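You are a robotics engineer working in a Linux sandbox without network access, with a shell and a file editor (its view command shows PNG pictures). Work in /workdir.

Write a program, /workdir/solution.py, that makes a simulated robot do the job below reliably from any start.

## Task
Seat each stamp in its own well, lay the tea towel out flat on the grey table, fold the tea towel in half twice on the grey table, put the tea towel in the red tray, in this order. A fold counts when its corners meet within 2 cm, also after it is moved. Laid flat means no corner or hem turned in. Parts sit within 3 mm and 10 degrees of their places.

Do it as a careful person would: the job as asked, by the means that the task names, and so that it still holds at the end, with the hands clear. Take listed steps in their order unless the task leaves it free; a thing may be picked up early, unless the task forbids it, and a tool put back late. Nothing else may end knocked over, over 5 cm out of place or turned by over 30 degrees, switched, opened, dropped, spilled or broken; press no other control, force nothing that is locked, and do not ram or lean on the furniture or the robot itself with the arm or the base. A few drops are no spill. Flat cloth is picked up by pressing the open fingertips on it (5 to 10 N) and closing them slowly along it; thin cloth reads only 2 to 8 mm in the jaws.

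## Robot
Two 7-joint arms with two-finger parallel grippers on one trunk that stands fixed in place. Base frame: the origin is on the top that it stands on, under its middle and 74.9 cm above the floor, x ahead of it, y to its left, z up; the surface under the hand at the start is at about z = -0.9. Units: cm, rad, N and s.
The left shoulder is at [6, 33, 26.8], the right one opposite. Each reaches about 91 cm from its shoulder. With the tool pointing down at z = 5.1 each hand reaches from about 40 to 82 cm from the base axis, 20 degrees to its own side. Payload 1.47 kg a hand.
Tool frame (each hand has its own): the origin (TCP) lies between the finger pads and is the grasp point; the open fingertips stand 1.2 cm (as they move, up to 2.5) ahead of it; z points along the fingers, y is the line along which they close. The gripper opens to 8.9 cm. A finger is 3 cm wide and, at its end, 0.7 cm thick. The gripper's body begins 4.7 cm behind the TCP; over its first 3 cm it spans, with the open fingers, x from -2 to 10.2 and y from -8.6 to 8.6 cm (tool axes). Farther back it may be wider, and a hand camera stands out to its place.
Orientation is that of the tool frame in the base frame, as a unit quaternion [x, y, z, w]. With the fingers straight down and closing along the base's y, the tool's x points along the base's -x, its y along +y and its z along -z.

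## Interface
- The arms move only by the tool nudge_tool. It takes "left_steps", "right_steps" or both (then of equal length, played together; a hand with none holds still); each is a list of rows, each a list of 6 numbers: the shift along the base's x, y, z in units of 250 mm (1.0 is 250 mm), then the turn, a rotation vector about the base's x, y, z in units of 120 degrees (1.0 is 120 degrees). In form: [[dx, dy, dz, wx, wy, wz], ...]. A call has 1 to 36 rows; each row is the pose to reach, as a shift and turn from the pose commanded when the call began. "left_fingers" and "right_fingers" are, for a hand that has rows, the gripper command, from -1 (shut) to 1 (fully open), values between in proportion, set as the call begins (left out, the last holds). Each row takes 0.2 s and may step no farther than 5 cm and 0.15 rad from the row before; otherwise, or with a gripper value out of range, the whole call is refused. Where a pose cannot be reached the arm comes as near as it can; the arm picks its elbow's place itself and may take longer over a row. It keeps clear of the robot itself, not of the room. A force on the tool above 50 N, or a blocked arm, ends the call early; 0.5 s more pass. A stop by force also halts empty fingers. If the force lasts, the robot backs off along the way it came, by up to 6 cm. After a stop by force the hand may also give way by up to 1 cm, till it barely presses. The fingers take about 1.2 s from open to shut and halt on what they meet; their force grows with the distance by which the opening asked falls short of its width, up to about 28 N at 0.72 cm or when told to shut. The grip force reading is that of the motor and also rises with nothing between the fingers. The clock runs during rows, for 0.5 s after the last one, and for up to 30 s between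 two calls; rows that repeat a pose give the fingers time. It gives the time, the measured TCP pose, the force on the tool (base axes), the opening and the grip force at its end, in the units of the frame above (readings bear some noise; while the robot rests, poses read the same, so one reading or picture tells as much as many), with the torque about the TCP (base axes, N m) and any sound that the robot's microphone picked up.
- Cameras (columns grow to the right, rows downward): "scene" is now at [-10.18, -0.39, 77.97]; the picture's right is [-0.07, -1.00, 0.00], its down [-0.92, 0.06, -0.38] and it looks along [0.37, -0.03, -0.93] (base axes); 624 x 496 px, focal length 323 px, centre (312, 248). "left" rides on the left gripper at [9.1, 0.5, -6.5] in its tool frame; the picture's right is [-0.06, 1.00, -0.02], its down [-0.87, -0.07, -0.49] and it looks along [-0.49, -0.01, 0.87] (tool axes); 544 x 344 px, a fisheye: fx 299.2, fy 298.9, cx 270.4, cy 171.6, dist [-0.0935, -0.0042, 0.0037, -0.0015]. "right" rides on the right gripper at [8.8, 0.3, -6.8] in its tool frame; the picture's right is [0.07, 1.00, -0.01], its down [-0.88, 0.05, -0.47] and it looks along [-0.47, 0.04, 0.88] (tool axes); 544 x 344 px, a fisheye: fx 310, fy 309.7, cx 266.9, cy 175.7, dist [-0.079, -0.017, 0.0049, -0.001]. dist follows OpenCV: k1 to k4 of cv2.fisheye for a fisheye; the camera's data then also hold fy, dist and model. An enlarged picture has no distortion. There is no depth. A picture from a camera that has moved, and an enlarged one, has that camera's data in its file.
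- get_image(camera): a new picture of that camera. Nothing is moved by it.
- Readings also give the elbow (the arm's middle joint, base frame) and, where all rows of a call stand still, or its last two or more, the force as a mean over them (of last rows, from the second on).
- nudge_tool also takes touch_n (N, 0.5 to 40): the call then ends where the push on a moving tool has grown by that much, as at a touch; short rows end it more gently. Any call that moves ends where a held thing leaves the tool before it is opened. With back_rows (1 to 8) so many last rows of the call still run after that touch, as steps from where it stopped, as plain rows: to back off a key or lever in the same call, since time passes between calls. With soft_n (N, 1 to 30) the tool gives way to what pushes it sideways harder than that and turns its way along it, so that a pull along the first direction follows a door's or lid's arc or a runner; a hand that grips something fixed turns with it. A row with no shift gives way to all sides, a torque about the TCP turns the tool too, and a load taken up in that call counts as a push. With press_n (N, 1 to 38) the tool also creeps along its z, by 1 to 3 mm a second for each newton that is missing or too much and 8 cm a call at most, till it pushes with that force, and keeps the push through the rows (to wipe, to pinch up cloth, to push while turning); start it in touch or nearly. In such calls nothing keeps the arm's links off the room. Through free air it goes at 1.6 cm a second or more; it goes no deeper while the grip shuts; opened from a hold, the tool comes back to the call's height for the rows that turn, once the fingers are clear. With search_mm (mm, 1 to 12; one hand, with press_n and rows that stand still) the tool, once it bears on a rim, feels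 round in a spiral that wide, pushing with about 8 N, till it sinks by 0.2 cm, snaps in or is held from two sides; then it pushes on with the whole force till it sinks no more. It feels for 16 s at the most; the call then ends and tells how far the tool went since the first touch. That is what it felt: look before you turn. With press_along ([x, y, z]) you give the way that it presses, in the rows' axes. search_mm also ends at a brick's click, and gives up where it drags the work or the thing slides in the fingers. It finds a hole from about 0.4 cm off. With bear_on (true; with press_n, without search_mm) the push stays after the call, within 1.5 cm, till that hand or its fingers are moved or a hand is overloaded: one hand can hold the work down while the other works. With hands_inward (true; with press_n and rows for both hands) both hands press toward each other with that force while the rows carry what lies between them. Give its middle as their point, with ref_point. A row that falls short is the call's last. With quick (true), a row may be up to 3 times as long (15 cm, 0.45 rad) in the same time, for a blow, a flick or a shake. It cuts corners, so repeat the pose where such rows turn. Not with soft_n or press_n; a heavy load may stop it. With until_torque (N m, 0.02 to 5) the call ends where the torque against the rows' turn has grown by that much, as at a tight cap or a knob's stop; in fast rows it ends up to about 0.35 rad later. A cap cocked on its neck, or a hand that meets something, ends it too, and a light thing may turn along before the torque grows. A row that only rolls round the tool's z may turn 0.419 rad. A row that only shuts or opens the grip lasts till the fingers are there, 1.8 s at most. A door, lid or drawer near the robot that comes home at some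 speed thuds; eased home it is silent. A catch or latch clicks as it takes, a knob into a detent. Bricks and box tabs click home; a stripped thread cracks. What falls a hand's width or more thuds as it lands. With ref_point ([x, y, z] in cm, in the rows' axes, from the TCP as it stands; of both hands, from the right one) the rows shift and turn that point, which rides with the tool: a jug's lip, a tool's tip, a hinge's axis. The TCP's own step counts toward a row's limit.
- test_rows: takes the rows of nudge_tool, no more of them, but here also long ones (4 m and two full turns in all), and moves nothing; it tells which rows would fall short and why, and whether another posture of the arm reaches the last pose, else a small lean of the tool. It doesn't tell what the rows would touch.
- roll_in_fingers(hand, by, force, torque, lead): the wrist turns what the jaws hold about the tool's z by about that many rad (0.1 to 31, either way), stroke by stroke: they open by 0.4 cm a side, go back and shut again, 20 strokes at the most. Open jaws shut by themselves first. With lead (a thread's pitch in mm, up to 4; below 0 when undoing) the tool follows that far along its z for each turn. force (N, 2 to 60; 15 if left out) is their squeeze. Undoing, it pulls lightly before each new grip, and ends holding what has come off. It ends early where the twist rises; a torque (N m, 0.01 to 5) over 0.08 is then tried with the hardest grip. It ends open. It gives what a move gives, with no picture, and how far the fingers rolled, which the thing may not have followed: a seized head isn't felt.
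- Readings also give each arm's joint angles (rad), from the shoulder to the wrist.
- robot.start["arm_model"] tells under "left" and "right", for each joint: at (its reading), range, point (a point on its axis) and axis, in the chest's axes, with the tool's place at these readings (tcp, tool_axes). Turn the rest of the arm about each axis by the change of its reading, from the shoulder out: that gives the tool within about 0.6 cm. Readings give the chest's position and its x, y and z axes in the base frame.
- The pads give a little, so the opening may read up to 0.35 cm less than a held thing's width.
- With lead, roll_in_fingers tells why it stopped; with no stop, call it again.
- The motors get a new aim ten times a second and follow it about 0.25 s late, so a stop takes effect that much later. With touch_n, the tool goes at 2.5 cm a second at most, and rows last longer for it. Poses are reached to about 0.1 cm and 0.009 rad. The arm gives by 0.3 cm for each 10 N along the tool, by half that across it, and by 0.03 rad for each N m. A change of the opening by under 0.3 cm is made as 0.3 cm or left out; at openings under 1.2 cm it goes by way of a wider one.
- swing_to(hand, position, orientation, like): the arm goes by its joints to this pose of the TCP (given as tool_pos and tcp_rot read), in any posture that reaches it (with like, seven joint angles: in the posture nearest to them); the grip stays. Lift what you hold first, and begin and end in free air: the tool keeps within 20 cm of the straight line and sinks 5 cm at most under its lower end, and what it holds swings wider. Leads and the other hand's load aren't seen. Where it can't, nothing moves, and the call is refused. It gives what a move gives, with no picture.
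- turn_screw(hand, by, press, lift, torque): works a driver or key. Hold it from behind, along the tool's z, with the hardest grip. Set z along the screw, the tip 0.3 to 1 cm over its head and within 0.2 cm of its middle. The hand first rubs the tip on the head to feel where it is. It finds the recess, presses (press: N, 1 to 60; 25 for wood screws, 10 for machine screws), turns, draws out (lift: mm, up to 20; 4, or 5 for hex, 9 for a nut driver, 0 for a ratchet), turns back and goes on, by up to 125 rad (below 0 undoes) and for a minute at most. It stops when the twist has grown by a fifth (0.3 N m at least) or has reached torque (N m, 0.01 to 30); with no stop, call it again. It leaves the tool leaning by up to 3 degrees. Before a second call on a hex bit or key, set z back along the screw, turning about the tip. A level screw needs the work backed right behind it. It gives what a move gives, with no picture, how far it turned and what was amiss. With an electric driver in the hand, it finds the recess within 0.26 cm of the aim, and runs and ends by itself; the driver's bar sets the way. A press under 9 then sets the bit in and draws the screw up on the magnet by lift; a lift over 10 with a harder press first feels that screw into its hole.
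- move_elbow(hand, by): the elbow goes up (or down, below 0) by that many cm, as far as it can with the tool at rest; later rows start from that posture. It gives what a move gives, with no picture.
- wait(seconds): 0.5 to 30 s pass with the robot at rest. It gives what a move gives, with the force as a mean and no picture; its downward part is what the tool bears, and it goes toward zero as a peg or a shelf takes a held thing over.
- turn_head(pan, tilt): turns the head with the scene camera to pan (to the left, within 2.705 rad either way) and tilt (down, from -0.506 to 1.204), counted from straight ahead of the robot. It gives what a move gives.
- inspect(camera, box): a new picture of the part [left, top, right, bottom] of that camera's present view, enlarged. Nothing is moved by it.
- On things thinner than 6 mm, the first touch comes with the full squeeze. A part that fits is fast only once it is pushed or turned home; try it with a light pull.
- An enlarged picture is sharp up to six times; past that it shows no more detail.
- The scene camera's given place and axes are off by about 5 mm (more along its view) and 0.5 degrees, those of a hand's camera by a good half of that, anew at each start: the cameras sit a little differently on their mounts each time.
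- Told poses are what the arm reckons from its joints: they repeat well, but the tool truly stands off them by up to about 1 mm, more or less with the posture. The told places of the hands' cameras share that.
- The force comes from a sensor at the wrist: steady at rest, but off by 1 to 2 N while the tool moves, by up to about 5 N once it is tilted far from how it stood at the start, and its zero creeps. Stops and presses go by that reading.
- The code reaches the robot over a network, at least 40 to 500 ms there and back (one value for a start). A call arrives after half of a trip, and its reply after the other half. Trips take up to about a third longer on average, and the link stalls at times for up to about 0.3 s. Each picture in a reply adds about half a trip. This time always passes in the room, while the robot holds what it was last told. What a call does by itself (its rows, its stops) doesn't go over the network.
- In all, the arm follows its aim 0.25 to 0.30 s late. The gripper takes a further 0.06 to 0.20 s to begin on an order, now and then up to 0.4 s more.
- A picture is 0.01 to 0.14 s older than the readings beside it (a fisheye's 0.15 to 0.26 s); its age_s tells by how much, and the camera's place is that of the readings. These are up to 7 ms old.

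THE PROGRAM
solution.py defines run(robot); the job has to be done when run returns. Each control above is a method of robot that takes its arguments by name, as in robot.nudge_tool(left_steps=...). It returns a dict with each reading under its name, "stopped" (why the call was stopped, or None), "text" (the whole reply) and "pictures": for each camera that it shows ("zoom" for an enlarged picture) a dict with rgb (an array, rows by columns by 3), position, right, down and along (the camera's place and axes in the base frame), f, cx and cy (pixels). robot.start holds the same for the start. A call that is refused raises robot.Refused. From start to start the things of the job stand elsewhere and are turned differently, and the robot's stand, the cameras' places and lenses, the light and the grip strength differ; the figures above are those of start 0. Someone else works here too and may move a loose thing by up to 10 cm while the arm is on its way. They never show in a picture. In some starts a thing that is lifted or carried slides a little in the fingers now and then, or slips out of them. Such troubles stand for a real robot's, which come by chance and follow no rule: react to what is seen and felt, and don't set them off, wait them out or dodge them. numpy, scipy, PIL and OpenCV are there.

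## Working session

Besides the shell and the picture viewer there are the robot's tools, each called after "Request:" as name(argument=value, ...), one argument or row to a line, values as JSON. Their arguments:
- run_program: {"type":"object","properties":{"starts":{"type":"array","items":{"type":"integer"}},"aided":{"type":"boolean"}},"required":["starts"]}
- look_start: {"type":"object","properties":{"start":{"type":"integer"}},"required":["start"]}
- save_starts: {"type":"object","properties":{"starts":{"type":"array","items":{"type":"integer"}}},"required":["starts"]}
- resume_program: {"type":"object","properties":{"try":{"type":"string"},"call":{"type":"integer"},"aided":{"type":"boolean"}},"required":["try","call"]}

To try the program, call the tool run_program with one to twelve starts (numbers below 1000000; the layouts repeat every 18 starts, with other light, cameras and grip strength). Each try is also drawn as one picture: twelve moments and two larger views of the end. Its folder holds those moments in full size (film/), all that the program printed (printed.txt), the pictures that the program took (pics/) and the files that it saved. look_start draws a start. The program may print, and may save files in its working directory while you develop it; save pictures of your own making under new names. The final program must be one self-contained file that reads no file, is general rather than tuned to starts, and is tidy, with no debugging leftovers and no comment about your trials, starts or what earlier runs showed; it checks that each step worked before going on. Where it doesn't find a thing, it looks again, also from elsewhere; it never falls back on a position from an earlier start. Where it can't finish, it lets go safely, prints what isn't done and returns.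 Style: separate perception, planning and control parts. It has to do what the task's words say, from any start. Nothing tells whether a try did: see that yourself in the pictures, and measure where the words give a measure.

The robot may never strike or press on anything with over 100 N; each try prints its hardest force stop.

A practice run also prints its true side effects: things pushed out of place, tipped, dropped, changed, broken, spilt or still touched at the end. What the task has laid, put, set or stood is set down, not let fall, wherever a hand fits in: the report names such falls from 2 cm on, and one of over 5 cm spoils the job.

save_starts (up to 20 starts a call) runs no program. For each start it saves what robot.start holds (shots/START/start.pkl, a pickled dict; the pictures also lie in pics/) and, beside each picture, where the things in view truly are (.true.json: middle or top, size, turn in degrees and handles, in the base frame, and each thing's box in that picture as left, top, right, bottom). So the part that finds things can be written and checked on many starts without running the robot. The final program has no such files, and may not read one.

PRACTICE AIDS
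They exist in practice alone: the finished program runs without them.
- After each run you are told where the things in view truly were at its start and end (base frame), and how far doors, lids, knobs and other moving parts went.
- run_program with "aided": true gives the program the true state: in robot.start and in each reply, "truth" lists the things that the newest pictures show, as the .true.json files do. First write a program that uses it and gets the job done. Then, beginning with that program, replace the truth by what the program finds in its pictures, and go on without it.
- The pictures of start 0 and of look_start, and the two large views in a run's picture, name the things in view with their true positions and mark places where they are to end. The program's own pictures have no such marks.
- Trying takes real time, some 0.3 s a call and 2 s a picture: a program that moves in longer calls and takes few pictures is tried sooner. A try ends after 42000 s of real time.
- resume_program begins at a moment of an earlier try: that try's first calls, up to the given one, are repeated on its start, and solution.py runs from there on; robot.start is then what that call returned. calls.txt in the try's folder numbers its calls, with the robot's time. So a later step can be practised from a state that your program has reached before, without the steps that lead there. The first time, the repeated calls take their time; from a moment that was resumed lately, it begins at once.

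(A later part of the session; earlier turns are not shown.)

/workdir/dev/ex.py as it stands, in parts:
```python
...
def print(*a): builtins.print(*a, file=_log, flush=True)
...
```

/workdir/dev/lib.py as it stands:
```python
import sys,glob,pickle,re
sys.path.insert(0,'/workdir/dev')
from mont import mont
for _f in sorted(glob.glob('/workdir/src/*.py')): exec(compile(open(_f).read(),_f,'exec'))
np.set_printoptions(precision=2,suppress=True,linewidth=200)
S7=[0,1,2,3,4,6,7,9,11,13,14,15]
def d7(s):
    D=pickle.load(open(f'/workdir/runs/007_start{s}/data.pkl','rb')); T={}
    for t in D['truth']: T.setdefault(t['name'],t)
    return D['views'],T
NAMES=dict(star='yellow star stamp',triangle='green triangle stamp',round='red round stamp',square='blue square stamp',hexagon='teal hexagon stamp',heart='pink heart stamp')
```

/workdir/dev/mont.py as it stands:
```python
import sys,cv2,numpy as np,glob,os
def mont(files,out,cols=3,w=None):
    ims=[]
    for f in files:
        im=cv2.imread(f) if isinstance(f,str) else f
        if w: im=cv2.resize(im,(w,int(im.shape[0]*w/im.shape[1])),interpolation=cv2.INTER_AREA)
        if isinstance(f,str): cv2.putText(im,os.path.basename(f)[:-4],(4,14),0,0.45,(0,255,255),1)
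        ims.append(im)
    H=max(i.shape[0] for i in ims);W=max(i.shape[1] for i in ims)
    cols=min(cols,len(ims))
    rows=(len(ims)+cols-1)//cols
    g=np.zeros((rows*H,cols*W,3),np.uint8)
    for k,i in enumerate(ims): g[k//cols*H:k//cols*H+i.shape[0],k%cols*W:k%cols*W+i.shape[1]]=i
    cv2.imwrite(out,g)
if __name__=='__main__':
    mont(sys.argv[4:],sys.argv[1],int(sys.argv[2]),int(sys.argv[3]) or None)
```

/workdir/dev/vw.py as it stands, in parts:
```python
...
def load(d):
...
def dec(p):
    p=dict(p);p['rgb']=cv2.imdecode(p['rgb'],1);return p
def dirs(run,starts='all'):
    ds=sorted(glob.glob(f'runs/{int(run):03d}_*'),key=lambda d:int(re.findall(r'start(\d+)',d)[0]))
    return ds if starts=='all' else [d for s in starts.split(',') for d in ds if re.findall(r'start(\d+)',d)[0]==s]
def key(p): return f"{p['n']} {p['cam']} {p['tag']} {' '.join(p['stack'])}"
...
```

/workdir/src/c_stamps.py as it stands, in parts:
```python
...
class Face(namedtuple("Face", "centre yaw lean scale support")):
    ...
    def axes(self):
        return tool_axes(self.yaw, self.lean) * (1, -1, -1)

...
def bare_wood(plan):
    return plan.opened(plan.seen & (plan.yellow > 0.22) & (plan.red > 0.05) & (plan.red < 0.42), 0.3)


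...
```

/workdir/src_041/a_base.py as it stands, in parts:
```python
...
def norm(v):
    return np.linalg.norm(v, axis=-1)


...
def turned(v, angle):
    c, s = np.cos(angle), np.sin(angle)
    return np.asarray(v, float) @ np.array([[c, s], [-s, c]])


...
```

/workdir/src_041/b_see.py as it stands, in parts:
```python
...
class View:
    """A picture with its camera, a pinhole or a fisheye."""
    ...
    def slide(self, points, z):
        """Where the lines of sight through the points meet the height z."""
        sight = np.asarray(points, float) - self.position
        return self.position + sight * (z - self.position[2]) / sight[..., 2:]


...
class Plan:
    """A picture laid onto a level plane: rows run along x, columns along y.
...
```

View /workdir/out/m.png

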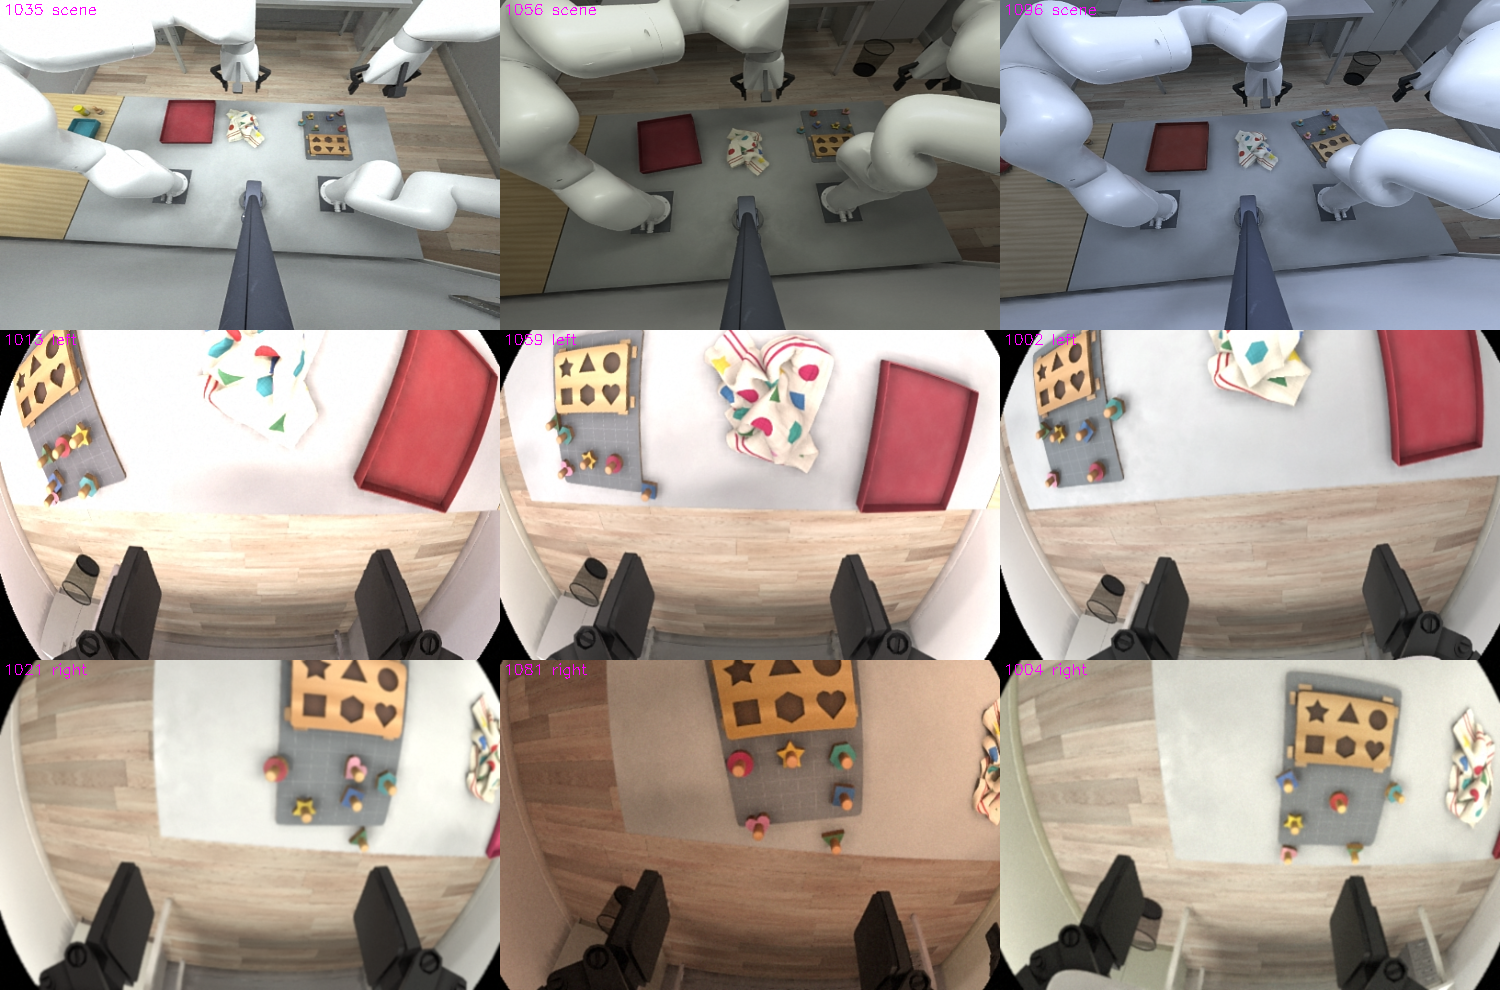

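```bash
cd /workdir && cat src/d_towel.py src/g_plan.py
```

```text
# ======================================================================================
# Perception: the towel
# ======================================================================================

TOWEL_LENGTH, TOWEL_WIDTH = 43.0, 31.0


def towel_mask(plan, allowed):
    """The cream cloth with its coloured print, told from the grey by tint and brightness."""
    tray = tray_mask(plan)
    allowed = allowed & plan.seen & ~plan.grown(tray, 0.45)
    cream = plan.opened(allowed & (plan.yellow > 0.04) & (plan.yellow < 0.25) & (np.abs(plan.red) < 0.1), 0.4)
    if not cream.any():
        return cream
    tint = np.hypot(np.where(plan.yellow > 0, plan.yellow, 0.4 * plan.yellow), 0.6 * plan.red)
    bright = np.log(plan.rgb.mean(-1) + 4)
    white = washed_out(plan, allowed & (tint < 0.045), bright, np.percentile(bright[cream], 85))
    bare = plan.closed(allowed & (tint < 0.025) & ~white, plan.cell) & ~plan.grown(cream, 2.5)

    def spread(image):
        small = cv2.resize(image.astype(np.float32), None, fx=plan.cell, fy=plan.cell, interpolation=cv2.INTER_AREA)
        return cv2.GaussianBlur(small, (0, 0), 5)

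    usual = bright[bare].mean() if bare.any() else bright.max()
    ground = cv2.resize((spread(bright * bare) + 1e-4 * usual) / (spread(bare) + 1e-4), bright.shape[::-1])
    score = tint / 0.045 + np.clip((bright - ground - 0.04) / 0.12, -0.3, 0.75) + 0.5 * white
    red_glow, fingers = plan.grown(tray, 6), bright < ground - 1.0
    mask = plan.closed(plan.opened(allowed & ~fingers & (score > 1 + 0.45 * red_glow), plan.cell), 0.25)
    return ndi.binary_fill_holes(largest(mask & plan.grown(plan.opened(mask, 0.45), 0.4), cream))


def washed_out(plan, pale, bright, brightest_cream):
    """The even patches where strong light has bleached the cloth's tint; the largest patch is the table."""
    even = pale & (ndi.gaussian_gradient_magnitude(bright, 0.15 / plan.cell) < 0.1 * plan.cell)
    labels = ndi.label(even)[0].ravel()
    dim = np.bincount(labels, bright.ravel() < max(brightest_cream, np.log(215))) / np.bincount(labels)
    return plan.grown(even & ~largest(even) & (dim < 0.1)[labels].reshape(even.shape), 0.3) | (plan.light > 250)


class Corner(namedtuple("Corner", "tip short long score")):
    """A point of the towel's outline, the ways along its two hems, and how true a corner it is."""

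    @property
    def true(self):
        return self.score > 0.75

    @property
    def outward(self):
        return -unit(self.short + self.long)

    @property
    def hand(self):
        """The hand on whose side it lies once its long hem is the one nearest to the robot."""
        return "left" if cross(self.short, self.long) < 0 else "right"

    def suited_to(self, hand):
        """The same tip, with its hems taken so that it lies on that hand's side."""
        return self if self.hand == hand else Corner(self.tip, self.long, self.short, 0.0)


def stripe_score(plan, tip, short, long):
    """Likeness (up to 1) to the two red stripes that run beside a short hem."""
    depth, along = np.arange(0.4, 4.9, 0.1), np.arange(0.4, 2.5, 0.3)[:, None]
    red = np.clip(plan.sample(plan.red, tip + short * along[..., None] + long * depth[:, None]), 0, 0.6)
    red, best = red - red.mean(), 0.0
    for first in np.arange(1.35, 3.0, 0.1):
        for scale in (0.85, 1.0):
            for slope in (-0.2, -0.1, 0.0, 0.1, 0.2):
                x = (depth - first - slope * (along - 0.8)) / scale
                model = np.exp(-(x / 0.27) ** 2) + np.exp(-((x - 1.17) / 0.27) ** 2)
                best = max(best, (model * red).mean() / model.std() / (red.std() + 0.01))
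    return best


def find_corners(plan, outline):
    ahead, behind = np.roll(outline, -30, 0) - outline, np.roll(outline, 30, 0) - outline
    angle = np.arctan2(cross(ahead, behind), (ahead * behind).sum(1)) % (2 * np.pi)
    angle = ndi.uniform_filter1d(angle, 11, mode="wrap")
    corners = []
    for i in np.flatnonzero((angle == ndi.minimum_filter1d(angle, 41, mode="wrap")) & (angle < 2.35)):
        tip, hems = outline[i], []
        for way in (1, -1):
            points = outline[(i + way * np.arange(11, 42)) % len(outline)]
            middle = points.mean(0)
            along = np.linalg.svd(points - middle)[2][0]
            hems.append((middle, along * np.sign(along @ (middle - tip))))
        sharp = meeting(*hems, tip)
        tip = sharp if norm(sharp - tip) < 2 else tip
        either = [Corner(tip, a, b, stripe_score(plan, tip, a, b)) for (_, a), (_, b) in (hems, hems[::-1])]
        corners.append(max(either, key=lambda c: c.score))
    return corners


def seen_again(corner, plan, outline):
    """The corner as a closer picture shows it, or None if the towel is no longer there."""
    near = [seen for seen in find_corners(plan, outline)
            if norm(seen.tip - corner.tip) < 3.5 and seen.outward @ corner.outward > 0.6]
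    if near:
        seen = max(near, key=lambda seen: seen.score - 0.1 * norm(seen.tip - corner.tip))
        return seen.suited_to(corner.hand)._replace(score=corner.score)
    nearest = outline[norm(outline - corner.tip).argmin()]
    return corner._replace(tip=nearest) if norm(nearest - corner.tip) < 2.5 else None


class Sheet(namedtuple("Sheet", "corners gaps dent")):
    """The towel lying flat or folded.

    corners are where its straightened edges meet: far left, near left, near right, far right.
    gaps tell how far the cloth stays short of each, dent how far an edge stays behind its line.
    """

    def point(self, ahead, left):
        """The point at those fractions (-1 to 1) of the way from the middle to the edges."""
        weights = [(1 + ahead * a) * (1 + left * b) / 4 for a, b in ((1, 1), (-1, 1), (-1, -1), (1, -1))]
        return weights @ self.corners

    @property
    def sides(self):
        """The lengths of the left, near, right and far edge."""
        return norm(self.corners - np.roll(self.corners, -1, 0))

    @property
    def yaw(self):
        """The heading at right angles to the far edge."""
        return heading(self.corners[0] - self.corners[3]) - np.pi / 2

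    def rolled(self, quarters):
        """The same sheet, with another edge counted as the far one."""
        return Sheet(np.roll(self.corners, quarters, 0), np.roll(self.gaps, quarters), self.dent)

    def inside(self, corner, by=2.2):
        """The point so far inside both edges at that corner."""
        here = self.corners[corner]
        return here + (by + 0.5 * self.gaps[corner]) * unit(self.corners[[corner - 1, corner - 3]] - here).sum(0)

    @property
    def lacking(self):
        """By how much each edge is shorter than that of the flat towel."""
        return np.tile((TOWEL_WIDTH, TOWEL_LENGTH), 2) - self.sides

    @property
    def size(self):
        return self.sides.reshape(2, 2).mean(0)

    @property
    def skew(self):
        """By how much the diagonal from the far left corner is the longer one."""
        return norm(self.corners[0] - self.corners[2]) - norm(self.corners[1] - self.corners[3])


def fit_sheet(outline):
    corners = Box.around(outline).corners()
    for _ in range(2):
        marks = [norm(outline - corner).argmin() for corner in corners]
        lines, dent = [], 0.0
        for first, last in zip(marks, np.roll(marks, -1)):
            points = outline[(first + np.int32(np.linspace(0.1, 0.9, 100) * ((last - first) % len(outline)))) % len(outline)]
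            along, middle = cv2.fitLine(points.astype(np.float32), cv2.DIST_HUBER, 0.3, 0.01, 0.001).reshape(2, 2)
            lines.append((middle, along))
            dent = max(dent, cross(along * np.sign(along @ (points[-1] - points[0])), points - middle).max())
        corners = np.array([meeting(lines[i - 1], lines[i], corners[i]) for i in range(4)])
    return Sheet(corners, norm(outline - corners[:, None]).min(1), dent)


def print_row_shows(plan, sheet):
    """Whether the row of figures beside the near long hem is in view all along; a hem that is turned back hides it."""
    row = np.linspace(sheet.inside(1, 4.3), sheet.inside(2, 4.3), 300)
    return plan.sample(np.hypot(plan.yellow - 0.12, plan.red) > 0.2, row).reshape(3, -1).mean(1).min() > 0.1


def stripes_show(plan, sheet):
    """Whether the top layer's stripes run beside the near edge at the near left corner."""
    short, long = unit(sheet.corners[[2, 0]] - sheet.corners[1])
    return max(stripe_score(plan, sheet.corners[1] + 1.5 * short + behind * long, short, long) for behind in (-0.3, 0.8)) > 0.7


def corner_near(outline, expected, normals):
    """The corner between the edges that face those two ways, or None if there is none near expected."""
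    places = (outline - expected) @ normals.T
    corner = max(places[norm(places) < 4.5], key=np.sum, default=np.zeros(2)).copy()
    for axis in (0, 1, 0, 1):
        edge = (np.abs(places[:, 1 - axis] - corner[1 - axis] + 1.5) < 0.8) & (np.abs(places[:, axis] - corner[axis]) < 2.2)
        if edge.sum() < 4:
            return None
        corner[axis] = np.percentile(places[edge, axis], 60)
    return expected + corner @ normals if norm(corner) < 4 else None


def meeting(one, other, otherwise):
    """Where two lines, each a point and a direction, cross if they do so clearly."""
    (p, u), (q, v) = one, other
    return p + u * cross(q - p, v) / cross(u, v) if abs(cross(u, v)) > 0.3 else otherwise


def loose_end(outline, tip):
    """A point of the outline where the towel can be taken, be it a corner or not."""
    inward = unit(outline[norm(outline - tip) < 6].mean(0) - tip)
    return Corner(tip, turned(inward, 0.7), turned(inward, -0.7), 0.0)


def first_corner(outline, corners, tried):
    """A free corner within easy reach and away from the place that was tried last, or else the heap's nearest end."""
    def worth(corner):
        return min(corner.score, 0.88) + 0.003 * norm(corner.tip - tried) - norm(reach_lean(corner.hand, at(corner.tip, 0)))

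    return max((corner for corner in corners if corner.true), key=worth,
               default=loose_end(outline, outline[outline[:, 0].argmin()]))


def far_end(outline, corners, toward, hand, held):
    """The corner diagonally across from the one in the hand, or else the end that lies farthest in that direction."""
    tips = [corner.tip for corner in corners if corner.true and corner.hand == hand
            and norm(corner.tip - held) > 25 and unit(corner.tip - held) @ corner.outward > 0.6]
    return loose_end(outline, max(tips or outline, key=lambda tip: (min(norm(tip - held), 22), tip @ toward)))


def partner(corners, hand, held):
    """The tip of the fanned-out towel that shares its long hem with the corner in the hand, or None."""
    fitting = [corner for corner in (corner.suited_to(OTHER[hand]) for corner in corners)
               if 20 < norm(held - corner.tip) < TOWEL_LENGTH and unit(held - corner.tip) @ corner.long > 0.6]
    best = max(fitting, key=lambda corner: (corner.true, -corner.tip[0]), default=None)
    return best and best._replace(score=1.0)


def corner_grip(corner):
    """Where to pinch and with what yaw: at a true corner the fingers close along the long hem."""
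    if not corner.true:
        return corner.tip - 3.3 * corner.outward, heading(-corner.outward)
    inward = turned(corner.long, SIDE[corner.hand] * np.pi / 2)
    return corner.tip + 3.1 * corner.long + 1.7 * inward, heading(inward)


def hem_strokes(sheet):
    """For each hem that is not straight yet: the corners for the left and the right hand, and how far to pull."""
    hems = ((1, 0), (1, 2), (3, 2), (0, 3))
    return [(*hems[i], 0.5 + sheet.lacking[i] / 2) for i in np.argsort(sheet.lacking) if sheet.lacking[i] > 1.0]


def squaring_strokes(sheet):
    """The pull along the shorter diagonal, if the towel lies askew."""
    diagonal = (1, 3) if sheet.skew > 0 else (0, 2)
    return [(*diagonal, 0.4 + 0.32 * abs(sheet.skew))] if abs(sheet.skew) > 0.9 else []


def lies_flat(sheet):
    """Its edges are straight and in proportion, and the cloth fills all four corners."""
    scale = sheet.size[1] / TOWEL_LENGTH
    misfit = np.abs(sheet.sides - scale * np.tile((TOWEL_WIDTH, TOWEL_LENGTH), 2)).max()
    return 0.93 < scale < 1.1 and misfit < 1.8 and sheet.gaps.max() < 1.3 and sheet.dent < 1.5


class Scoop(namedtuple("Scoop", "lean lip splay")):
    """How the fingers take a hem at the table's edge.

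    The hand leans outward, so that its far finger reaches under the hem, and lip cm of cloth come to
    stand between the pads. Hands that are close together stand back to back and splay apart.
    """

    @property
    def opening(self):
        return (self.lip + 2.5) / np.cos(self.lean)

    def axes(self, hand, ahead, lean):
        """The fingers close along the heading ahead; leant, the far one reaches lower."""
        inward = ahead - SIDE[hand] * np.pi / 2
        return leaning(-lean * direction(ahead)) @ tool_axes(inward + np.pi * (self.splay > 0), self.splay * direction(inward))

    def pose(self, hand, tips, ahead, lean=0.0, opening=0.0):
        axes = self.axes(hand, ahead, lean)
        return exact_pose(hand, tips - tip_ahead(opening) * axes[:, 2], axes)

    def within_reach(self, tips, ahead):
        """The same scoop, leaning no more than the arms' length allows at those points."""
        for lean in np.linspace(self.lean, 0.3, 25):
            if all(arm_stretch(hand, tips[hand], self.axes(hand, ahead, lean)[:, 2]) < LONGEST_STRETCH for hand in tips):
                break
        return self._replace(lean=lean)

    def astride(self, hand, hem, ahead):
        """The pose with the near fingertip on the cloth behind that point of the hem."""
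        half = self.opening / 2
        to_middle = at((half * np.cos(self.lean) - self.lip) * direction(ahead), -half * np.sin(self.lean))
        return self.pose(hand, hem + to_middle, ahead, self.lean, self.opening)

    def folding_arc(self, hand, start, goal, ahead):
        """The way of the held hem over the fold. It comes down at a slant, so that it never draws the fold too far."""
        poses = []
        for angle in np.linspace(0, np.pi, 13)[1:]:
            left = (1 + np.cos(angle)) / 2
            tips = goal + left * (start - goal) + min(0.36 * np.sin(angle), 0.9 * left) * norm(goal - start) * UP
            poses.append(self.pose(hand, tips, ahead, self.lean * max(0.0, 1 - angle)))
        return poses

    def way(self, hand, origin, ahead, stops, opening=0.0):
        """Poses for stops that each tell how far ahead of origin, how far above it, and the lean."""
        return [self.pose(hand, origin + at(forward * direction(ahead), up), ahead, lean, opening) for forward, up, lean in stops]


class Stage(namedtuple("Stage", "size slack height presses scoop")):
    """How the towel lies at the table's edge when flat, folded once or folded twice.

    size is its depth and breadth, slack by how much a poor fold may enlarge them, and height that of
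    its top layer. presses tell where the hands slide it, in fractions of the half extents.
    """

    def facing(self, sheet, ahead=0.6):
        """The sheet with the edge that is to be taken as its far one, or None if it is out of shape."""
        def fits(one):
            excess = one.sides - np.tile(self.size, 2)
            return (excess > -2.5).all() and (excess < np.tile(self.slack, 2)).all() and one.gaps.max() < 2.6

        return max(filter(fits, map(sheet.rolled, range(4))), key=lambda one: np.cos(one.yaw - ahead), default=None)


FLAT = Stage((TOWEL_WIDTH, TOWEL_LENGTH), (3, 3), 0.3, {"left": (0.85, 0.76), "right": (0.85, -0.76)}, Scoop(0.45, 2.2, 0.0))
HALVED = Stage((TOWEL_LENGTH, TOWEL_WIDTH / 2), (2.6, 1.5), 0.6, {"left": (0.78, 0), "right": (-0.78, 0)}, Scoop(0.48, 2.4, 0.12))
QUARTERED = Stage((TOWEL_LENGTH / 2, TOWEL_WIDTH / 2), (1.9, 2.4), 1.1, {"left": (0.1, 0)}, Scoop(0.52, 3.7, 0.12))

PEELING = ((-1, 5, 0.35), (-4, 11, 0.3), (-9, 16, 0.25), (-14, 20, 0.2), (-16, 25, 0.2))
LAYING = ((-18, 25, 0.3), (-18, 21, 0.3), (-16, 18, 0.3), (-10, 14, 0.3), (-5, 9, 0.3), (-1.5, 4, 0.25), (0, 1.6, 0.25))
OFF_THE_FOLD = ((-1.6, 0.7, 0.15), (-4.5, 1.1, 0.25), (-4.5, 5.0, 0.15))
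OFF_THE_LOAD = ((1.6, 1.1, -0.2), (5.8, 1.2, -0.2), (5.8, 5.4, -0.2))
```

```bash
cd /workdir && sed -n 1,275p src/i_towel.py
```

```text
# ======================================================================================
# The job: the tray and the towel
# ======================================================================================

PINCH_OPENING = 4.5
FINGER_WIDTH = 3.0
EDGE_GAP = 1.4        # between the table's edge and a hem that is to be scooped up


class Tray:
    """Slides the tray out of the towel's way and home again, with the left hand."""

    HAND = "left"

    def __init__(self, bench):
        self.bench, self.arms = bench, bench.arms
        self.home = None
        self.plan = None      # of its inside, as last seen
        self.load = None      # the outline of what lay in it then

    def find(self):
        """Its outline, as the hand's camera sees it."""
        self.bench.park()
        rough = find_tray(self.bench.cameras.plan("scene", self.bench.over((42, 30), 0), np.array([27, 34]), 0.2))
        for target in ([rough.centre] if rough else []) + [(42, 36), (42, 20)]:
            target = self.bench.over(target, 0)
            self.arms.move({self.HAND: viewpoint(self.HAND, target, 46, 0.36)}, opening=FULL_OPENING)
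            plan = self.bench.cameras.plan(self.HAND, target, np.array([24, 30]), 0.15)
            box = find_tray(plan)
            if box:
                box = box.lengthwise(0.0)
                self.plan = Plan(plan.view, self.bench.over(box.centre, 1.5), 20, 0.1, plan.grey, False)
                self.load = load_of(box, self.plan)
                return box
        raise Setback("the tray was not found")

    def make_room(self, up_to):
        """Slide it to the left along the table's far edge, so that its right wall stands at that y."""
        table, box = self.bench.table, self.find()
        self.home = self.home or box
        y = min(up_to, table.point(0.5, 1)[1] - 4 - box.size[1]) + box.size[1] / 2
        return self._slide(box, np.array([table.edge(1).x_at(y) - 2 - box.size[0] / 2, y]), table.yaw)

    def present(self):
        """Slide it to where both hands reach into it."""
        return self._slide(self.find(), np.array([41.0, 24.0]), self.bench.table.yaw)

    def put_back(self):
        if self.home:
            self._slide(self.find(), self.home.centre, self.home.yaw)

    def _slide(self, box, centre, yaw):
        """Take the tray by the middle of its right wall and slide it. Gives where it then stands."""
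        arms, hand, over, grip = self.arms, self.HAND, self.bench.over, (0, -0.98)
        for _ in range(4):
            way = [box._replace(centre=box.centre + share * (centre - box.centre), yaw=box.yaw + share * (yaw - box.yaw))
                   for share in (0.25, 0.5, 0.75, 1.0)]
            if norm(way[-1].corners() - box.corners()).max() < 2:
                return box
            with suppress(Setback):
                arms.move({hand: [Pose(over(box.point(*grip), z), box.yaw) for z in (12, 6.2)]}, opening=2.8)
                if not arms.shift([hand], -2.1 * UP, step=0.5, touch_n=5):
                    arms.stay([hand], 0)
                    arms.move({hand: [Pose(over(stop.point(*grip), 4.1), stop.yaw) for stop in way]}, step=2)
            arms.stay([hand], 2.5)
            arms.shift([hand], 10 * UP)
            box = self.find()
        raise Setback("the tray does not slide")


class Towel:
    """Ways to see and to handle the towel, in a lane between the board and the tray."""

    def __init__(self, bench, tray):
        self.bench, self.arms, self.cameras, self.over, self.tray = bench, bench.arms, bench.cameras, bench.over, tray
        self.lane = max(bench.board.corners()[:, 1].max() + TOWEL_LENGTH / 2 + 3.5, 0.0)
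        self.edge = bench.table.edge(1).x_at(self.lane)
        self.released = np.array([self.edge, self.lane])      # where the fingers last let go of it
        self.plan = None      # in which it was last measured

    def spot(self, back, left=0.0):
        """The point so far back from the table's far edge, and to the left of the lane's middle."""
        table = self.bench.table
        return (table.edge(1).x_at(self.lane), self.lane) + turned((-back, left + 20 * table.yaw), table.yaw)

    def clear_lane(self):
        return self.tray.make_room(self.lane + TOWEL_LENGTH / 2 + 6.5)

    def outline(self, plan, flat=False):
        on_table = self.bench.table.depth(plan.xy) > (0.2 if flat else 1.0)
        mask = towel_mask(plan, on_table & (self.bench.board.depth(plan.xy) < 0))
        if plan.area(mask) < 8:
            raise Setback("the towel is not in sight")
        return plan.outline(plan.closed(mask, 1.0) if flat else mask)

    def look(self, camera="scene"):
        plan = self.cameras.plan(camera, self.over((37, self.lane + 2), 0), np.array([29, 33]), 0.125)
        outline = self.outline(plan)
        return outline, find_corners(plan, outline)

    def measure(self):
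        """See the flat or folded towel and the table's edge from above, with the camera that was calibrated."""
        self.bench.park()
        above = viewpoint("right", self.over(self.spot(21), 0), 52, 0.36, 0.0, (0.36, 0))
        self.arms.move({"right": above}, opening=FULL_OPENING)
        self.plan = self.cameras.plan("right", self.over(self.spot(21), 0.3), np.array([27, 28]), 0.1)
        self.bench.table = with_edge_of(self.bench.table, find_table(self.plan))
        return fit_sheet(self.outline(self.plan, flat=True))

    def pair(self, middle, height, span, across=np.pi / 2, yaws=(0.0, 0.0), lean=(0.0, 0.0)):
        """Poses for both hands; across is the heading from the right to the left one, and yaws count from it."""
        return {hand: Pose(self.over(middle + SIDE[hand] * span / 2 * direction(across), height), across + yaw, lean)
                for hand, yaw in zip(HANDS, yaws)}

    def through(self, *pairs, **options):
        return self.arms.move({hand: [pair[hand] for pair in pairs] for hand in HANDS}, **options)

    def holds(self, hand):
        return hand in self.arms.gripping and self.arms.opening(hand) > 0.04

    def check(self, hands=HANDS):
        if not all(self.holds(hand) for hand in hands):
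            raise Setback("the towel is not in the fingers")

    def carry(self, *pairs, step=3.0):
        self.through(*pairs, step=step)
        self.check()

    def press_on(self, hands, force):
        for _ in range(6):
            self.arms.stay(hands, rows=4, press_n=force)
            if all(self.arms.force(hand)[2] > 0.4 * force for hand in hands):
                return
        raise Setback("the fingers do not reach the towel")

    def pinch(self, hands):
        """Press the open fingertips on the cloth, close them along it and lift. Tells whether it is held."""
        self.arms.stay(hands, rows=3, press_n=10)
        self.arms.stay(hands, 1.25, press_n=10)
        self.arms.stay(hands, 0.5)
        return self.shut_and_lift(hands)

    def shut_and_lift(self, hands):
        arms = self.arms
        with suppress(Setback):
            arms.shift(hands, 0.3 * UP, opening=0)
            arms.stay(hands, 0, rows=2)
            arms.shift(hands, 1.5 * UP, step=1)
        return all(self.holds(hand) for hand in hands)

    def unpinch(self, hands):
        """Open the fingers while they press, which draws the pinched ridge flat again."""
        self.released = np.mean([self.arms.position(hand)[:2] for hand in hands], 0)
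        self.arms.stay(hands, rows=2, press_n=5)
        self.arms.stay(hands, 3.0, press_n=5)
        self.arms.stay(hands, 6.0, rows=2, press_n=5)

    def sweep(self, hands, outward):
        """One finger pins the cloth while the other, as they open, strokes it in that direction."""
        self.press_on(hands, 4)
        for opening in (2.85, 4.45, 6.05):
            self.arms.shift(hands, 0.8 * outward, step=0.4, opening=opening, press_n=4)
        self.arms.shift(hands, 7 * UP, step=2)

    def set_down(self, hand):
        """Lay what the hand holds down in the lane."""
        place = np.clip(self.arms.position(hand)[:2], (22, self.lane - 17), (self.edge - 13, self.lane + 18))
        with suppress(Setback):
            self.arms.go(hand, self.over(place, 4.0), step=3)
            self.unpinch([hand])
        self.arms.stay([hand], 6.0)
        self.arms.shift([hand], 10 * UP, step=3)

    def let_go(self):
        """Put down whatever is held and park the hands."""
        for hand in sorted(HANDS, key=self.holds):
            with suppress(Setback):
                if self.holds(hand):
                    self.set_down(hand)
                else:
                    self.arms.stay([hand], max(3.0, self.arms.opening(hand)))
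                    self.arms.shift([hand], max(0.0, 14 - self.arms.position(hand)[2]) * UP)
                self.bench.park([hand])


class Spreading(Towel):
    """Lays the towel out flat: by the two corners of a long hem it is drawn over the table's edge."""

    def run(self, earlier_tries):
        self.clear_lane()
        self.bench.park()
        self._take_long_hem(earlier_tries)
        self._lay_down()
        return self._smooth()

    def _abreast(self, x, height, span, yaws=(0.0, 0.0), lean=0.0, aside=0.0):
        """The hands on either side of the lane, in line with the table's edge."""
        return self.pair(self.spot(self.edge - x, aside), height, span, np.pi / 2 + self.bench.table.yaw,
                         np.subtract(yaws, np.pi / 2), (lean, 0.0))

    def _take_long_hem(self, earlier_tries):
        """Get hold of one corner, and fan the towel out so that its neighbour on a long hem comes free."""
        first = first_corner(*self.look(), self.released)
        hand, other, side = first.hand, OTHER[first.hand], SIDE[first.hand]
        if side * (first.tip[1] - self.lane) < -14:
            self.bench.park([other], 48)
        self._take(hand, first)
        tail = self._hang_out(hand) if earlier_tries or not first.true else self._turn_heap(hand)
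        outline, corners = self.look()
        if not first.true and any(corner.true for corner in corners):
            raise Setback("a corner has only now come free")
        end = far_end(outline, corners, tail, hand, self.arms.position(hand)[:2])
        twist = np.pi if end.outward[0] > -0.3 else 0.0
        self._take(other, end, twist)
        self._fan_out(hand, np.array([-0.63, np.pi / 2 - twist])[::side] * side)
        second = partner(self.look()[1], hand, self.arms.position(hand)[:2])
        if second is None:
            raise Setback("no long hem was found")
        self._take(other, second)

    def _take(self, hand, corner, twist=0.0):
        """Look at the corner from close by and pinch it."""
        def pose(height):
            place, yaw = corner_grip(corner)
            return Pose(self.over(place, height), yaw + twist)

        for _ in range(3):
            self.arms.move({hand: pose(13)}, opening=PINCH_OPENING)
            plan = self.cameras.plan(hand, self.over(corner.tip, 0.1), 10, 0.08)
            corner = seen_again(corner, plan, self.outline(plan))
            if corner is None:
                raise Setback("the corner has moved")
            self.arms.move({hand: pose(3.1)}, step=3)
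            if self.pinch([hand]):
                return
        raise Setback("the towel cannot be pinched")

    def _turn_heap(self, hand):
        """Drag the held corner round to the hand's own side. Gives the direction in which the far end lies."""
        side = SIDE[hand]
        self.arms.move({hand: [Pose(self.over((21, self.lane + 10 * side), 7), 0.4 * side),
                               Pose(self.over((31, self.lane + 23 * side), 9), -0.1 * side)]}, step=3)
        self.check([hand])
        return 1.0, -0.5 * side

    def _hang_out(self, hand):
        """Let the towel hang and trail it along the lane. Gives the direction in which the far end lies."""
        side = SIDE[hand]
        self.arms.move({hand: [Pose(self.over(self.arms.position(hand), 12)), Pose(self.over((30, self.lane), 38)),
                               Pose(self.over((18, self.lane - 4 * side), 55), -1.7 * side)]}, step=4)
        self.arms.stay([hand], rows=3)
        self.check([hand])
        self.arms.go(hand, self.over((58, self.lane + 14 * side), 22), -1.7 * side, step=3)
        self.check([hand])
        return -1.0, -0.4 * side

    def _fan_out(self, hand, yaws):
        """Stretch the towel between the hands and drag it broadside on; then only that hand holds on."""
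        def hold(x, height, lean=0.0):
            return self._abreast(x, height, span, yaws, lean, 2 + 3 * SIDE[hand])

        span, other = self._stretch(36, 32, yaws, 47, -0.2) - 1.5, OTHER[hand]
        self.carry(hold(22, 36, -0.4), step=2)
        self.arms.stay(HANDS, rows=3)
        self.carry(hold(34, 23, -0.3), hold(self.edge - 5, 9), step=2.5)
        self.arms.go(other, self.over(self.arms.position(other), 4.5))
        self.arms.stay([other], 6.0)
        self.arms.shift([other], 10 * UP, step=3)
        self.bench.park([other])

    def _stretch(self, x, height, yaws, most, lean=0.0):
        """Raise both hands, swing them round to the sides of the lane and draw the towel taut. Gives their span."""
        self.arms.move({hand: Pose(self.over(self.arms.position(hand), 16)) for hand in HANDS}, step=3.5)
        span = max(self.arms.span(), 24)
        self.carry(self._abreast(x, height, span, yaws, lean), step=3.5)
```

```bash
cd /workdir && sed -n 276,530p src/i_towel.py
```

```text
        self.through(self._abreast(x, height, max(most, span), yaws, lean), step=0.3, touch_n=2.5)
        self.check()
        return self.arms.span()

    def _lay_down(self):
        def hold(x, height, lean=0.0):
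            return self._abreast(x, height, span, lean=lean)

        span = self._stretch(48, 37, (0.0, 0.0), TOWEL_LENGTH + 1) - 0.7
        if not TOWEL_LENGTH - 12 < span < TOWEL_LENGTH - 0.5:
            raise Setback("this is not a long hem")
        end = self.edge - TOWEL_WIDTH - 2
        self.carry(hold(self.edge + 3, 36, 0.3), hold(self.edge + 3, 19, 0.3), step=2)
        self.carry(hold(self.edge - 12, 10), hold(end - 1.5, 6), hold(end + 0.5, 3.2), step=2.2)
        self.unpinch(HANDS)
        self.arms.shift(HANDS, np.array([-1.5, 0, 0]), step=0.5, press_n=4)
        self.arms.shift(HANDS, 6 * UP, step=3)

    def _smooth(self):
        """Stroke the wrinkles out, pull the towel square, and see that nothing is turned in."""
        sheet = self.measure()
        for attempt in range(6):
            if sheet.lacking.max() > 11 or sheet.gaps.max() > 4:
                raise Setback("the towel did not open")
            strokes = (hem_strokes(sheet) if attempt < 3 else []) or squaring_strokes(sheet)
            if not strokes:
                break
            for left, right, by in strokes:
                self._pull(sheet.inside(left), sheet.inside(right), by)
            sheet = self.measure()
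        for _ in range(2):
            if sheet.gaps.max() > 0.85:
                for corner in np.flatnonzero(sheet.gaps > 0.85):
                    self._iron(sheet, corner)
                sheet = self.measure()
        if not lies_flat(sheet):
            raise Setback("a corner or a hem is turned in")
        return sheet

    def _pull(self, left, right, by):
        """Press the fingertips on two points of the towel and slide them apart."""
        arms, points, aside = self.arms, dict(zip(HANDS, (left, right))), self._abreast(38, 14, 44)
        near, far = sorted(HANDS, key=lambda hand: points[hand][0])
        yaws = {near: 1.3 * SIDE[near] * (abs(left[1] - right[1]) < 20), far: 0.0}
        self.through(aside, opening=1.5)
        for hand in (near, far):
            arms.go(hand, self.over(points[hand], 7), yaws[hand])
        arms.move({hand: Pose(self.over(points[hand], 3.0), yaws[hand]) for hand in HANDS}, step=3)
        arms.stay(HANDS, rows=2, press_n=4)
        arms.move({hand: arms.shifted(hand, at(SIDE[hand] * by * unit(left - right), 0)) for hand in HANDS},
                  step=0.4, press_n=4)
        for hand in (far, near):
            arms.move({hand: [arms.shifted(hand, 5 * UP), aside[hand]]})

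    def _iron(self, sheet, corner):
        """Flatten a ridge or a tip that stands up at a corner."""
        hand, outward = HANDS[corner // 2], unit(sheet.corners[corner] - sheet.inside(corner))
        self.through(self._abreast(38, 14, 44), opening=1.25)
        self.arms.move({hand: [Pose(self.over(sheet.inside(corner, 1.9), z), wrap(heading(outward) + np.pi / 2, np.pi))
                               for z in (7, 3.0)]}, step=3.5)
        self.sweep([hand], at(outward, 0))


class Folding(Towel):
    """Folds the towel and carries it. All its layers are taken at once, by scooping them up at the table's edge."""

    def first_fold(self, flat):
        self._fold(FLAT, flat, -0.3, HANDS)
        return self._crease(HALVED, FLAT.scoop, print_row_shows)

    def second_fold(self, half):
        self._fold(HALVED, half, 0.05, ["left"])
        return self._crease(QUARTERED, HALVED.scoop, stripes_show)

    def put_in_tray(self, packet):
        """Turn the folded towel round, take it by its open end and lay it into the tray."""
        arms, scoop = self.arms, QUARTERED.scoop
        self.bench.park()
        self._slide(QUARTERED, packet.rolled(2))
        tray = self.tray.present()
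        self._take_far_edge(QUARTERED, self.measure())
        span = norm(self._tips("left") - self._tips("right"))
        arms.move({hand: scoop.way(hand, self._tips(hand), self.bench.table.yaw, PEELING) for hand in HANDS}, step=2)
        feet = {hand: self.over(tray.point(1, 0) + turned((-6.2, SIDE[hand] * span / 2), tray.yaw), TRAY_FLOOR) for hand in HANDS}
        for stops in (LAYING[:1], LAYING[1:]):
            arms.move({hand: scoop.way(hand, feet[hand], tray.yaw, stops) for hand in HANDS}, step=1.5)
            arms.stay(HANDS, rows=3)
            self.check()
        self._release(scoop, tray.yaw, OFF_THE_LOAD)
        self._pat(scoop, tray.yaw, {hand: feet[hand] + at(1.5 * direction(tray.yaw), QUARTERED.height) for hand in HANDS})
        self._check_load()

    def take_from_tray(self):
        """Bring a towel that landed badly in the tray back onto the table."""
        self.tray.find()
        if self.tray.load:
            self.arms.move({"left": [Pose(self.over(self.tray.load.centre, z), 0.0) for z in (14, 4.4)]}, 3, PINCH_OPENING)
            self.press_on(["left"], 6)
            if self.pinch(["left"]):
                self.arms.move({"left": [Pose(self.over(point, 42)) for point in (self.tray.load.centre, self.spot(22))]}, 3)
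            self.let_go()

    def _check_load(self):
        self.tray.find()
        load = self.tray.load
        if not (load and np.abs(load.size - QUARTERED.size - 0.7).max() < 2.8
                and stripes_show(self.tray.plan, Sheet(load.corners(), np.zeros(4), 0.0).rolled(2))):
            raise Setback("the towel does not lie folded in the tray")

    @staticmethod
    def _in_shape(stage, sheet):
        sheet = stage.facing(sheet)
        if sheet is None:
            raise Setback("the towel's corners do not meet")
        return sheet

    def _tips(self, hand):
        return self.arms.position(hand) + tip_ahead(self.arms.opening(hand)) * self.arms.axes(hand)[:, 2]

    def _goal(self, stage):
        """Where the middle of the towel's far edge has to lie."""
        return self.spot(EDGE_GAP, 0 if stage is FLAT else -self.lane)

    def _fold(self, stage, sheet, spare, guides):
        """Lay the far hem onto the near one, in line with the corners that the guiding hands see.

        The hem is carried taut, or its middle would droop backward, and is eased just before it lands.
        The fingertips stop short of the near hem by the length of cloth that they hold, and by spare for its bend.
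        """
        def swing(part, ease):
            ways = {hand: turned(self._inset(hand, near[hand]) - starts[hand], -yaw) for hand in HANDS}
            aside = np.mean([ways[hand][1] for hand in guides])
            feet = {hand: starts[hand] + turned((ways[hand][0] + held[hand] + spare, aside - SIDE[hand] * ease), yaw)
                    for hand in HANDS}
            self.arms.move({hand: scoop.folding_arc(hand, self.over(starts[hand], height), self.over(feet[hand], height), yaw)[part]
                            for hand in HANDS}, step=2)
            self.check()

        scoop, held, near = self._take_far_edge(stage, sheet)
        yaw, height, give = self.bench.table.yaw, 0.5 + 1.7 * stage.height, 0.006 * stage.size[1]
        self.arms.move({hand: self.arms.shifted(hand, at(turned((0, 5 * give * SIDE[hand]), yaw), 0)) for hand in HANDS},
                       step=0.1, touch_n=1.8)
        starts = {hand: self._tips(hand)[:2] for hand in HANDS}
        swing(slice(8), give)
        near.update({hand: (near[hand] + seen) / 2 for hand, seen in self._corners_seen(stage, near, -1).items()})
        swing(slice(8, 10), give)
        swing(slice(10, None), 1.6 * give)
        self._lay_lip(scoop, yaw, self._release(scoop, yaw, OFF_THE_FOLD))

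    def _crease(self, stage, scoop, hem_shows):
        """See that the new fold has come out well, and press both its ends flat."""
        sheet = self.measure()
        self._in_shape(stage, sheet)
        if not hem_shows(self.plan, sheet):
            raise Setback("the hem lies turned back")
        self.bench.park()
        self._pat(scoop, sheet.yaw, {hand: self.over(sheet.inside(corner, 1.3), stage.height) for hand, corner in zip(HANDS, (0, 3))})
        return self._in_shape(stage, self.measure())

    def _pat(self, scoop, yaw, points):
        self.arms.move({hand: scoop.way(hand, points[hand], yaw, ((0, 6, 0), (0, 0.3, 0))) for hand in HANDS}, 3, 1.25)
        self.press_on(HANDS, 6)
        self.arms.shift(HANDS, 6 * UP, step=3)

    def _take_far_edge(self, stage, sheet):
        """Bring the towel to the table's edge and scoop it up there.

        Gives the scoop and, for each hand, how much cloth it holds and where the near corner on its side lies.
        """
        for _ in range(5):
            sheet, edge, yaw = self._in_shape(stage, sheet), self.bench.table.edge(1), self.bench.table.yaw
            far = dict(zip(HANDS, sheet.corners[[0, 3]]))
            self.bench.park()
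            if max(abs(edge.distance(far[hand]) - EDGE_GAP) for hand in HANDS) > 0.6 or norm(sheet.point(1, 0) - self._goal(stage)) > 3:
                self._slide(stage, sheet)
            else:
                scoop = stage.scoop.within_reach({hand: self.over(edge.foot(self._inset(hand, far[hand])), 0) for hand in HANDS}, yaw)
                self._astride(scoop, far, 6)
                far = self._corners_seen(stage, far, 1)
                if len(far) == len(HANDS):
                    behind = {hand: np.clip(edge.distance(far[hand]) - EDGE_GAP, -1.0, 1.3) for hand in HANDS}
                    scoop = scoop._replace(lip=scoop.lip + max(behind.values()))
                    self._astride(scoop, far, 5)
                    self._astride(scoop, far, stage.height + 0.2)
                    drawn = sheet._replace(corners=sheet.corners - (EDGE_GAP + scoop.lip) * edge.normal)
                    if self._scoop(scoop):
                        return scoop, {hand: scoop.lip - behind[hand] for hand in HANDS}, dict(zip(HANDS, drawn.corners[1:3]))
                    self.arms.stay(HANDS, 6.5)
                    self.arms.shift(HANDS, 6 * UP, step=2)
                    self.bench.park()
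                    self._slide(stage, drawn)
            sheet = self.measure()
        raise Setback("the towel does not come to the table's edge")

    def _corners_seen(self, stage, expected, end):
        """Those of the far (1) or near (-1) corners that the hands' cameras find near where they are expected."""
        seen = {}
        for hand in HANDS:
            with suppress(Setback):
                plan = self.cameras.plan(hand, self.over(expected[hand], 0.7 * stage.height), 9, 0.06)
                seen[hand] = corner_near(self.outline(plan, flat=True), expected[hand],
                                         turned(np.diag((end, SIDE[hand])), self.bench.table.yaw))
        return {hand: corner for hand, corner in seen.items() if corner is not None}

    def _slide(self, stage, sheet):
        """Press the spread fingertips on the towel and move it as a whole, until its far edge lies along the table's."""
        def route(hand, shares, z):
            return [Pose(at(middle + share * shift + turned(points[hand] - middle, share * turn), z), sheet.yaw + share * turn)
                    for share in shares]

        arms, opening, middle = self.arms, 7.0, sheet.point(0, 0)
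        points = {hand: sheet.point(*place) for hand, place in stage.presses.items()}
        turn = wrap(self.bench.table.yaw - sheet.yaw - 0.8) + 0.8
        shift = self._goal(stage) - turned(sheet.point(1, 0) - middle, turn) - middle
        arms.move({hand: route(hand, [0], self.bench.z + 10) for hand in points}, opening=opening)
        arms.move({hand: route(hand, [0], self.bench.z + tip_ahead(opening) + 0.9) for hand in points}, step=3)
        self.press_on(points, 4)
        shares = np.linspace(0, 1, 2 + int(abs(turn) / 0.12))[1:]
        arms.move({hand: route(hand, shares, arms.position(hand)[2]) for hand in points}, step=1.5, press_n=4)
        arms.shift(points, 6 * UP, step=3)

    def _inset(self, hand, corner):
        return corner + turned((0, -SIDE[hand] * FINGER_WIDTH / 2), self.bench.table.yaw)

    def _astride(self, scoop, corners, height):
        table = self.bench.table
        hems = {hand: self.over(table.edge(1).foot(self._inset(hand, corners[hand]), EDGE_GAP), height) for hand in HANDS}
        self.arms.move({hand: scoop.astride(hand, hems[hand], table.yaw) for hand in HANDS}, 3, scoop.opening)

    def _scoop(self, scoop):
        """The near finger draws the hem over the table's edge, and the far one turns it up between the pads."""
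        arms, edge = self.arms, self.bench.table.edge(1)
        self.press_on(HANDS, 5)
        for width in (scoop.opening, 3.5, 2.2, 1.25):
            inside = 0.1 + width / 2 * np.sin(scoop.lean) ** 2
            arms.move({hand: arms.shifted(hand, at((inside - edge.distance(self._tips(hand))) * edge.normal, 0))
                       for hand in HANDS}, 0.4, width, press_n=5)
        return self.shut_and_lift(HANDS)

    def _release(self, scoop, yaw, stops):
        """Open wide and leave so that the rear fingers brush the upturned hem down. Gives where they held it."""
        feet = {hand: self._tips(hand) for hand in HANDS}
        self.arms.stay(HANDS, 2.5)
        self.arms.move({hand: scoop.way(hand, feet[hand], yaw, stops, 6.5) for hand in HANDS}, 1.0, 6.5)
        return feet

    def _lay_lip(self, scoop, yaw, feet):
        """Stroke the hem that the fingers held at those points flat."""
        lean = 0.08
        for up, step in ((4.5, 2), (-0.2, 1.5)):
            self.arms.move({hand: scoop.pose(hand, feet[hand] + at(turned((3.0, 0.3 * SIDE[hand]), yaw), up), yaw, lean)
                            for hand in HANDS}, step, 1.25)
        self.sweep(HANDS, at(-direction(yaw), lean))
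```

```bash
cd /workdir && cp -r src src_042 && grep -l 'stamp has moved\|stamp has gone' runs/03*/log.txt runs/04*/log.txt | wc -l; grep -c 'stamp has moved\|stamp has gone' runs/03*/log.txt runs/04*/log.txt | grep -v ':0'; cat > dev/t42.py <<'E'
exec(open('dev/lib.py').read())
from vw import *
# score of find_toppled on upright stamps, close views
sc=[]
for d in dirs(41):
    for p in load(d):
        if re.search(r'_pick _view plan',key(p)):
            v=View(dec(p)); c=v.position+v.axes[2]*0
            # centre of the picture
            h,w=v.rgb.shape[:2]; ray=np.r_[(np.array([w/2,h/2])-v.centre)/v.focal,1]@v.axes
            c=v.slide(v.position+ray,1.4)
            pl=Plan(v,c,4,0.06)
            ticks = np.arange(-int(3.8 / pl.cell), int(3.8 / pl.cell) + 1) * pl.cell
            around = np.stack(np.meshgrid(ticks, ticks, indexing="ij"), -1)
            wood=np.float32(bare_wood(pl)); best=0
            for yaw in np.arange(0,6.28,0.26):
                along, across = np.moveaxis(turned(around, -yaw), -1, 0)
                inside = (along > -2.7) & (along < 0.6) & (np.abs(across) < np.where(along < -1.4, 1.7, 0.8))
                best=max(best,(cv2.filter2D(wood, -1, (inside - 0.5) * (norm(around) < 3.8)) * pl.cell ** 2).max())
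            sc.append(best)
print(np.sort(sc).round(1))
E
python3 dev/t42.py; grep -h 'STAND\|T0' runs/0[34]*/log.txt | grep -o 'STAND [0-9.]*\|score=np.float32([0-9.]*' | tr '\n' ' '
```

```text
9
runs/031_start1/log.txt:1
runs/031_start4/log.txt:1
runs/031_start6/log.txt:1
runs/031_start9/log.txt:6
runs/039_start50/log.txt:5
runs/040_start54/log.txt:1
runs/040_start60/log.txt:1
runs/041_start68/log.txt:1
runs/042_start83/log.txt:6
[0.9 1.1 1.1 1.1 1.1 1.1 1.1 1.1 1.2 1.2 1.2 1.2 1.2 1.2 1.2 1.2 1.2 1.3 1.3 1.3 1.3 1.3 1.3 1.3 1.4 1.4 1.4 1.4 1.4 1.4 1.4 1.4 1.4 1.4 1.4 1.4 1.4 1.4 1.4 1.4 1.5 1.5 1.5 1.5 1.5 1.5 1.5 1.5 1.5
 1.5 1.6 1.6 1.6 1.6 1.6 1.7 1.7 1.7 1.7 1.7 1.7 1.7 1.7 1.8 1.8 1.8 1.9 1.9 2.  2.1 2.1 2.1 2.1 2.1 2.2 2.2 2.2 2.2 2.3 2.3]
score=np.float32(3.3137999 STAND  STAND  STAND  score=np.float32(3.3065999 score=np.float32(3.0365999 score=np.float32(3.0798 STAND  score=np.float32(3.3678 STAND  STAND  STAND  score=np.float32(2.5866 STAND  STAND  STAND  STAND  STAND  score=np.float32(3.2652 STAND  STAND  STAND  STAND  score=np.float32(3.1499999 STAND  STAND  STAND  STAND  STAND  STAND  score=np.float32(3.1482 STAND 3.1 STAND 3.0 STAND 3.3 score=np.float32(2.1456 score=np.float32(3.0942 STAND 15.7 score=np.float32(2.5434 STAND 16.7 score=np.float32(2.2338 score=np.float32(3.0312 STAND 2.7 score=np.float32(2.0249999 
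```

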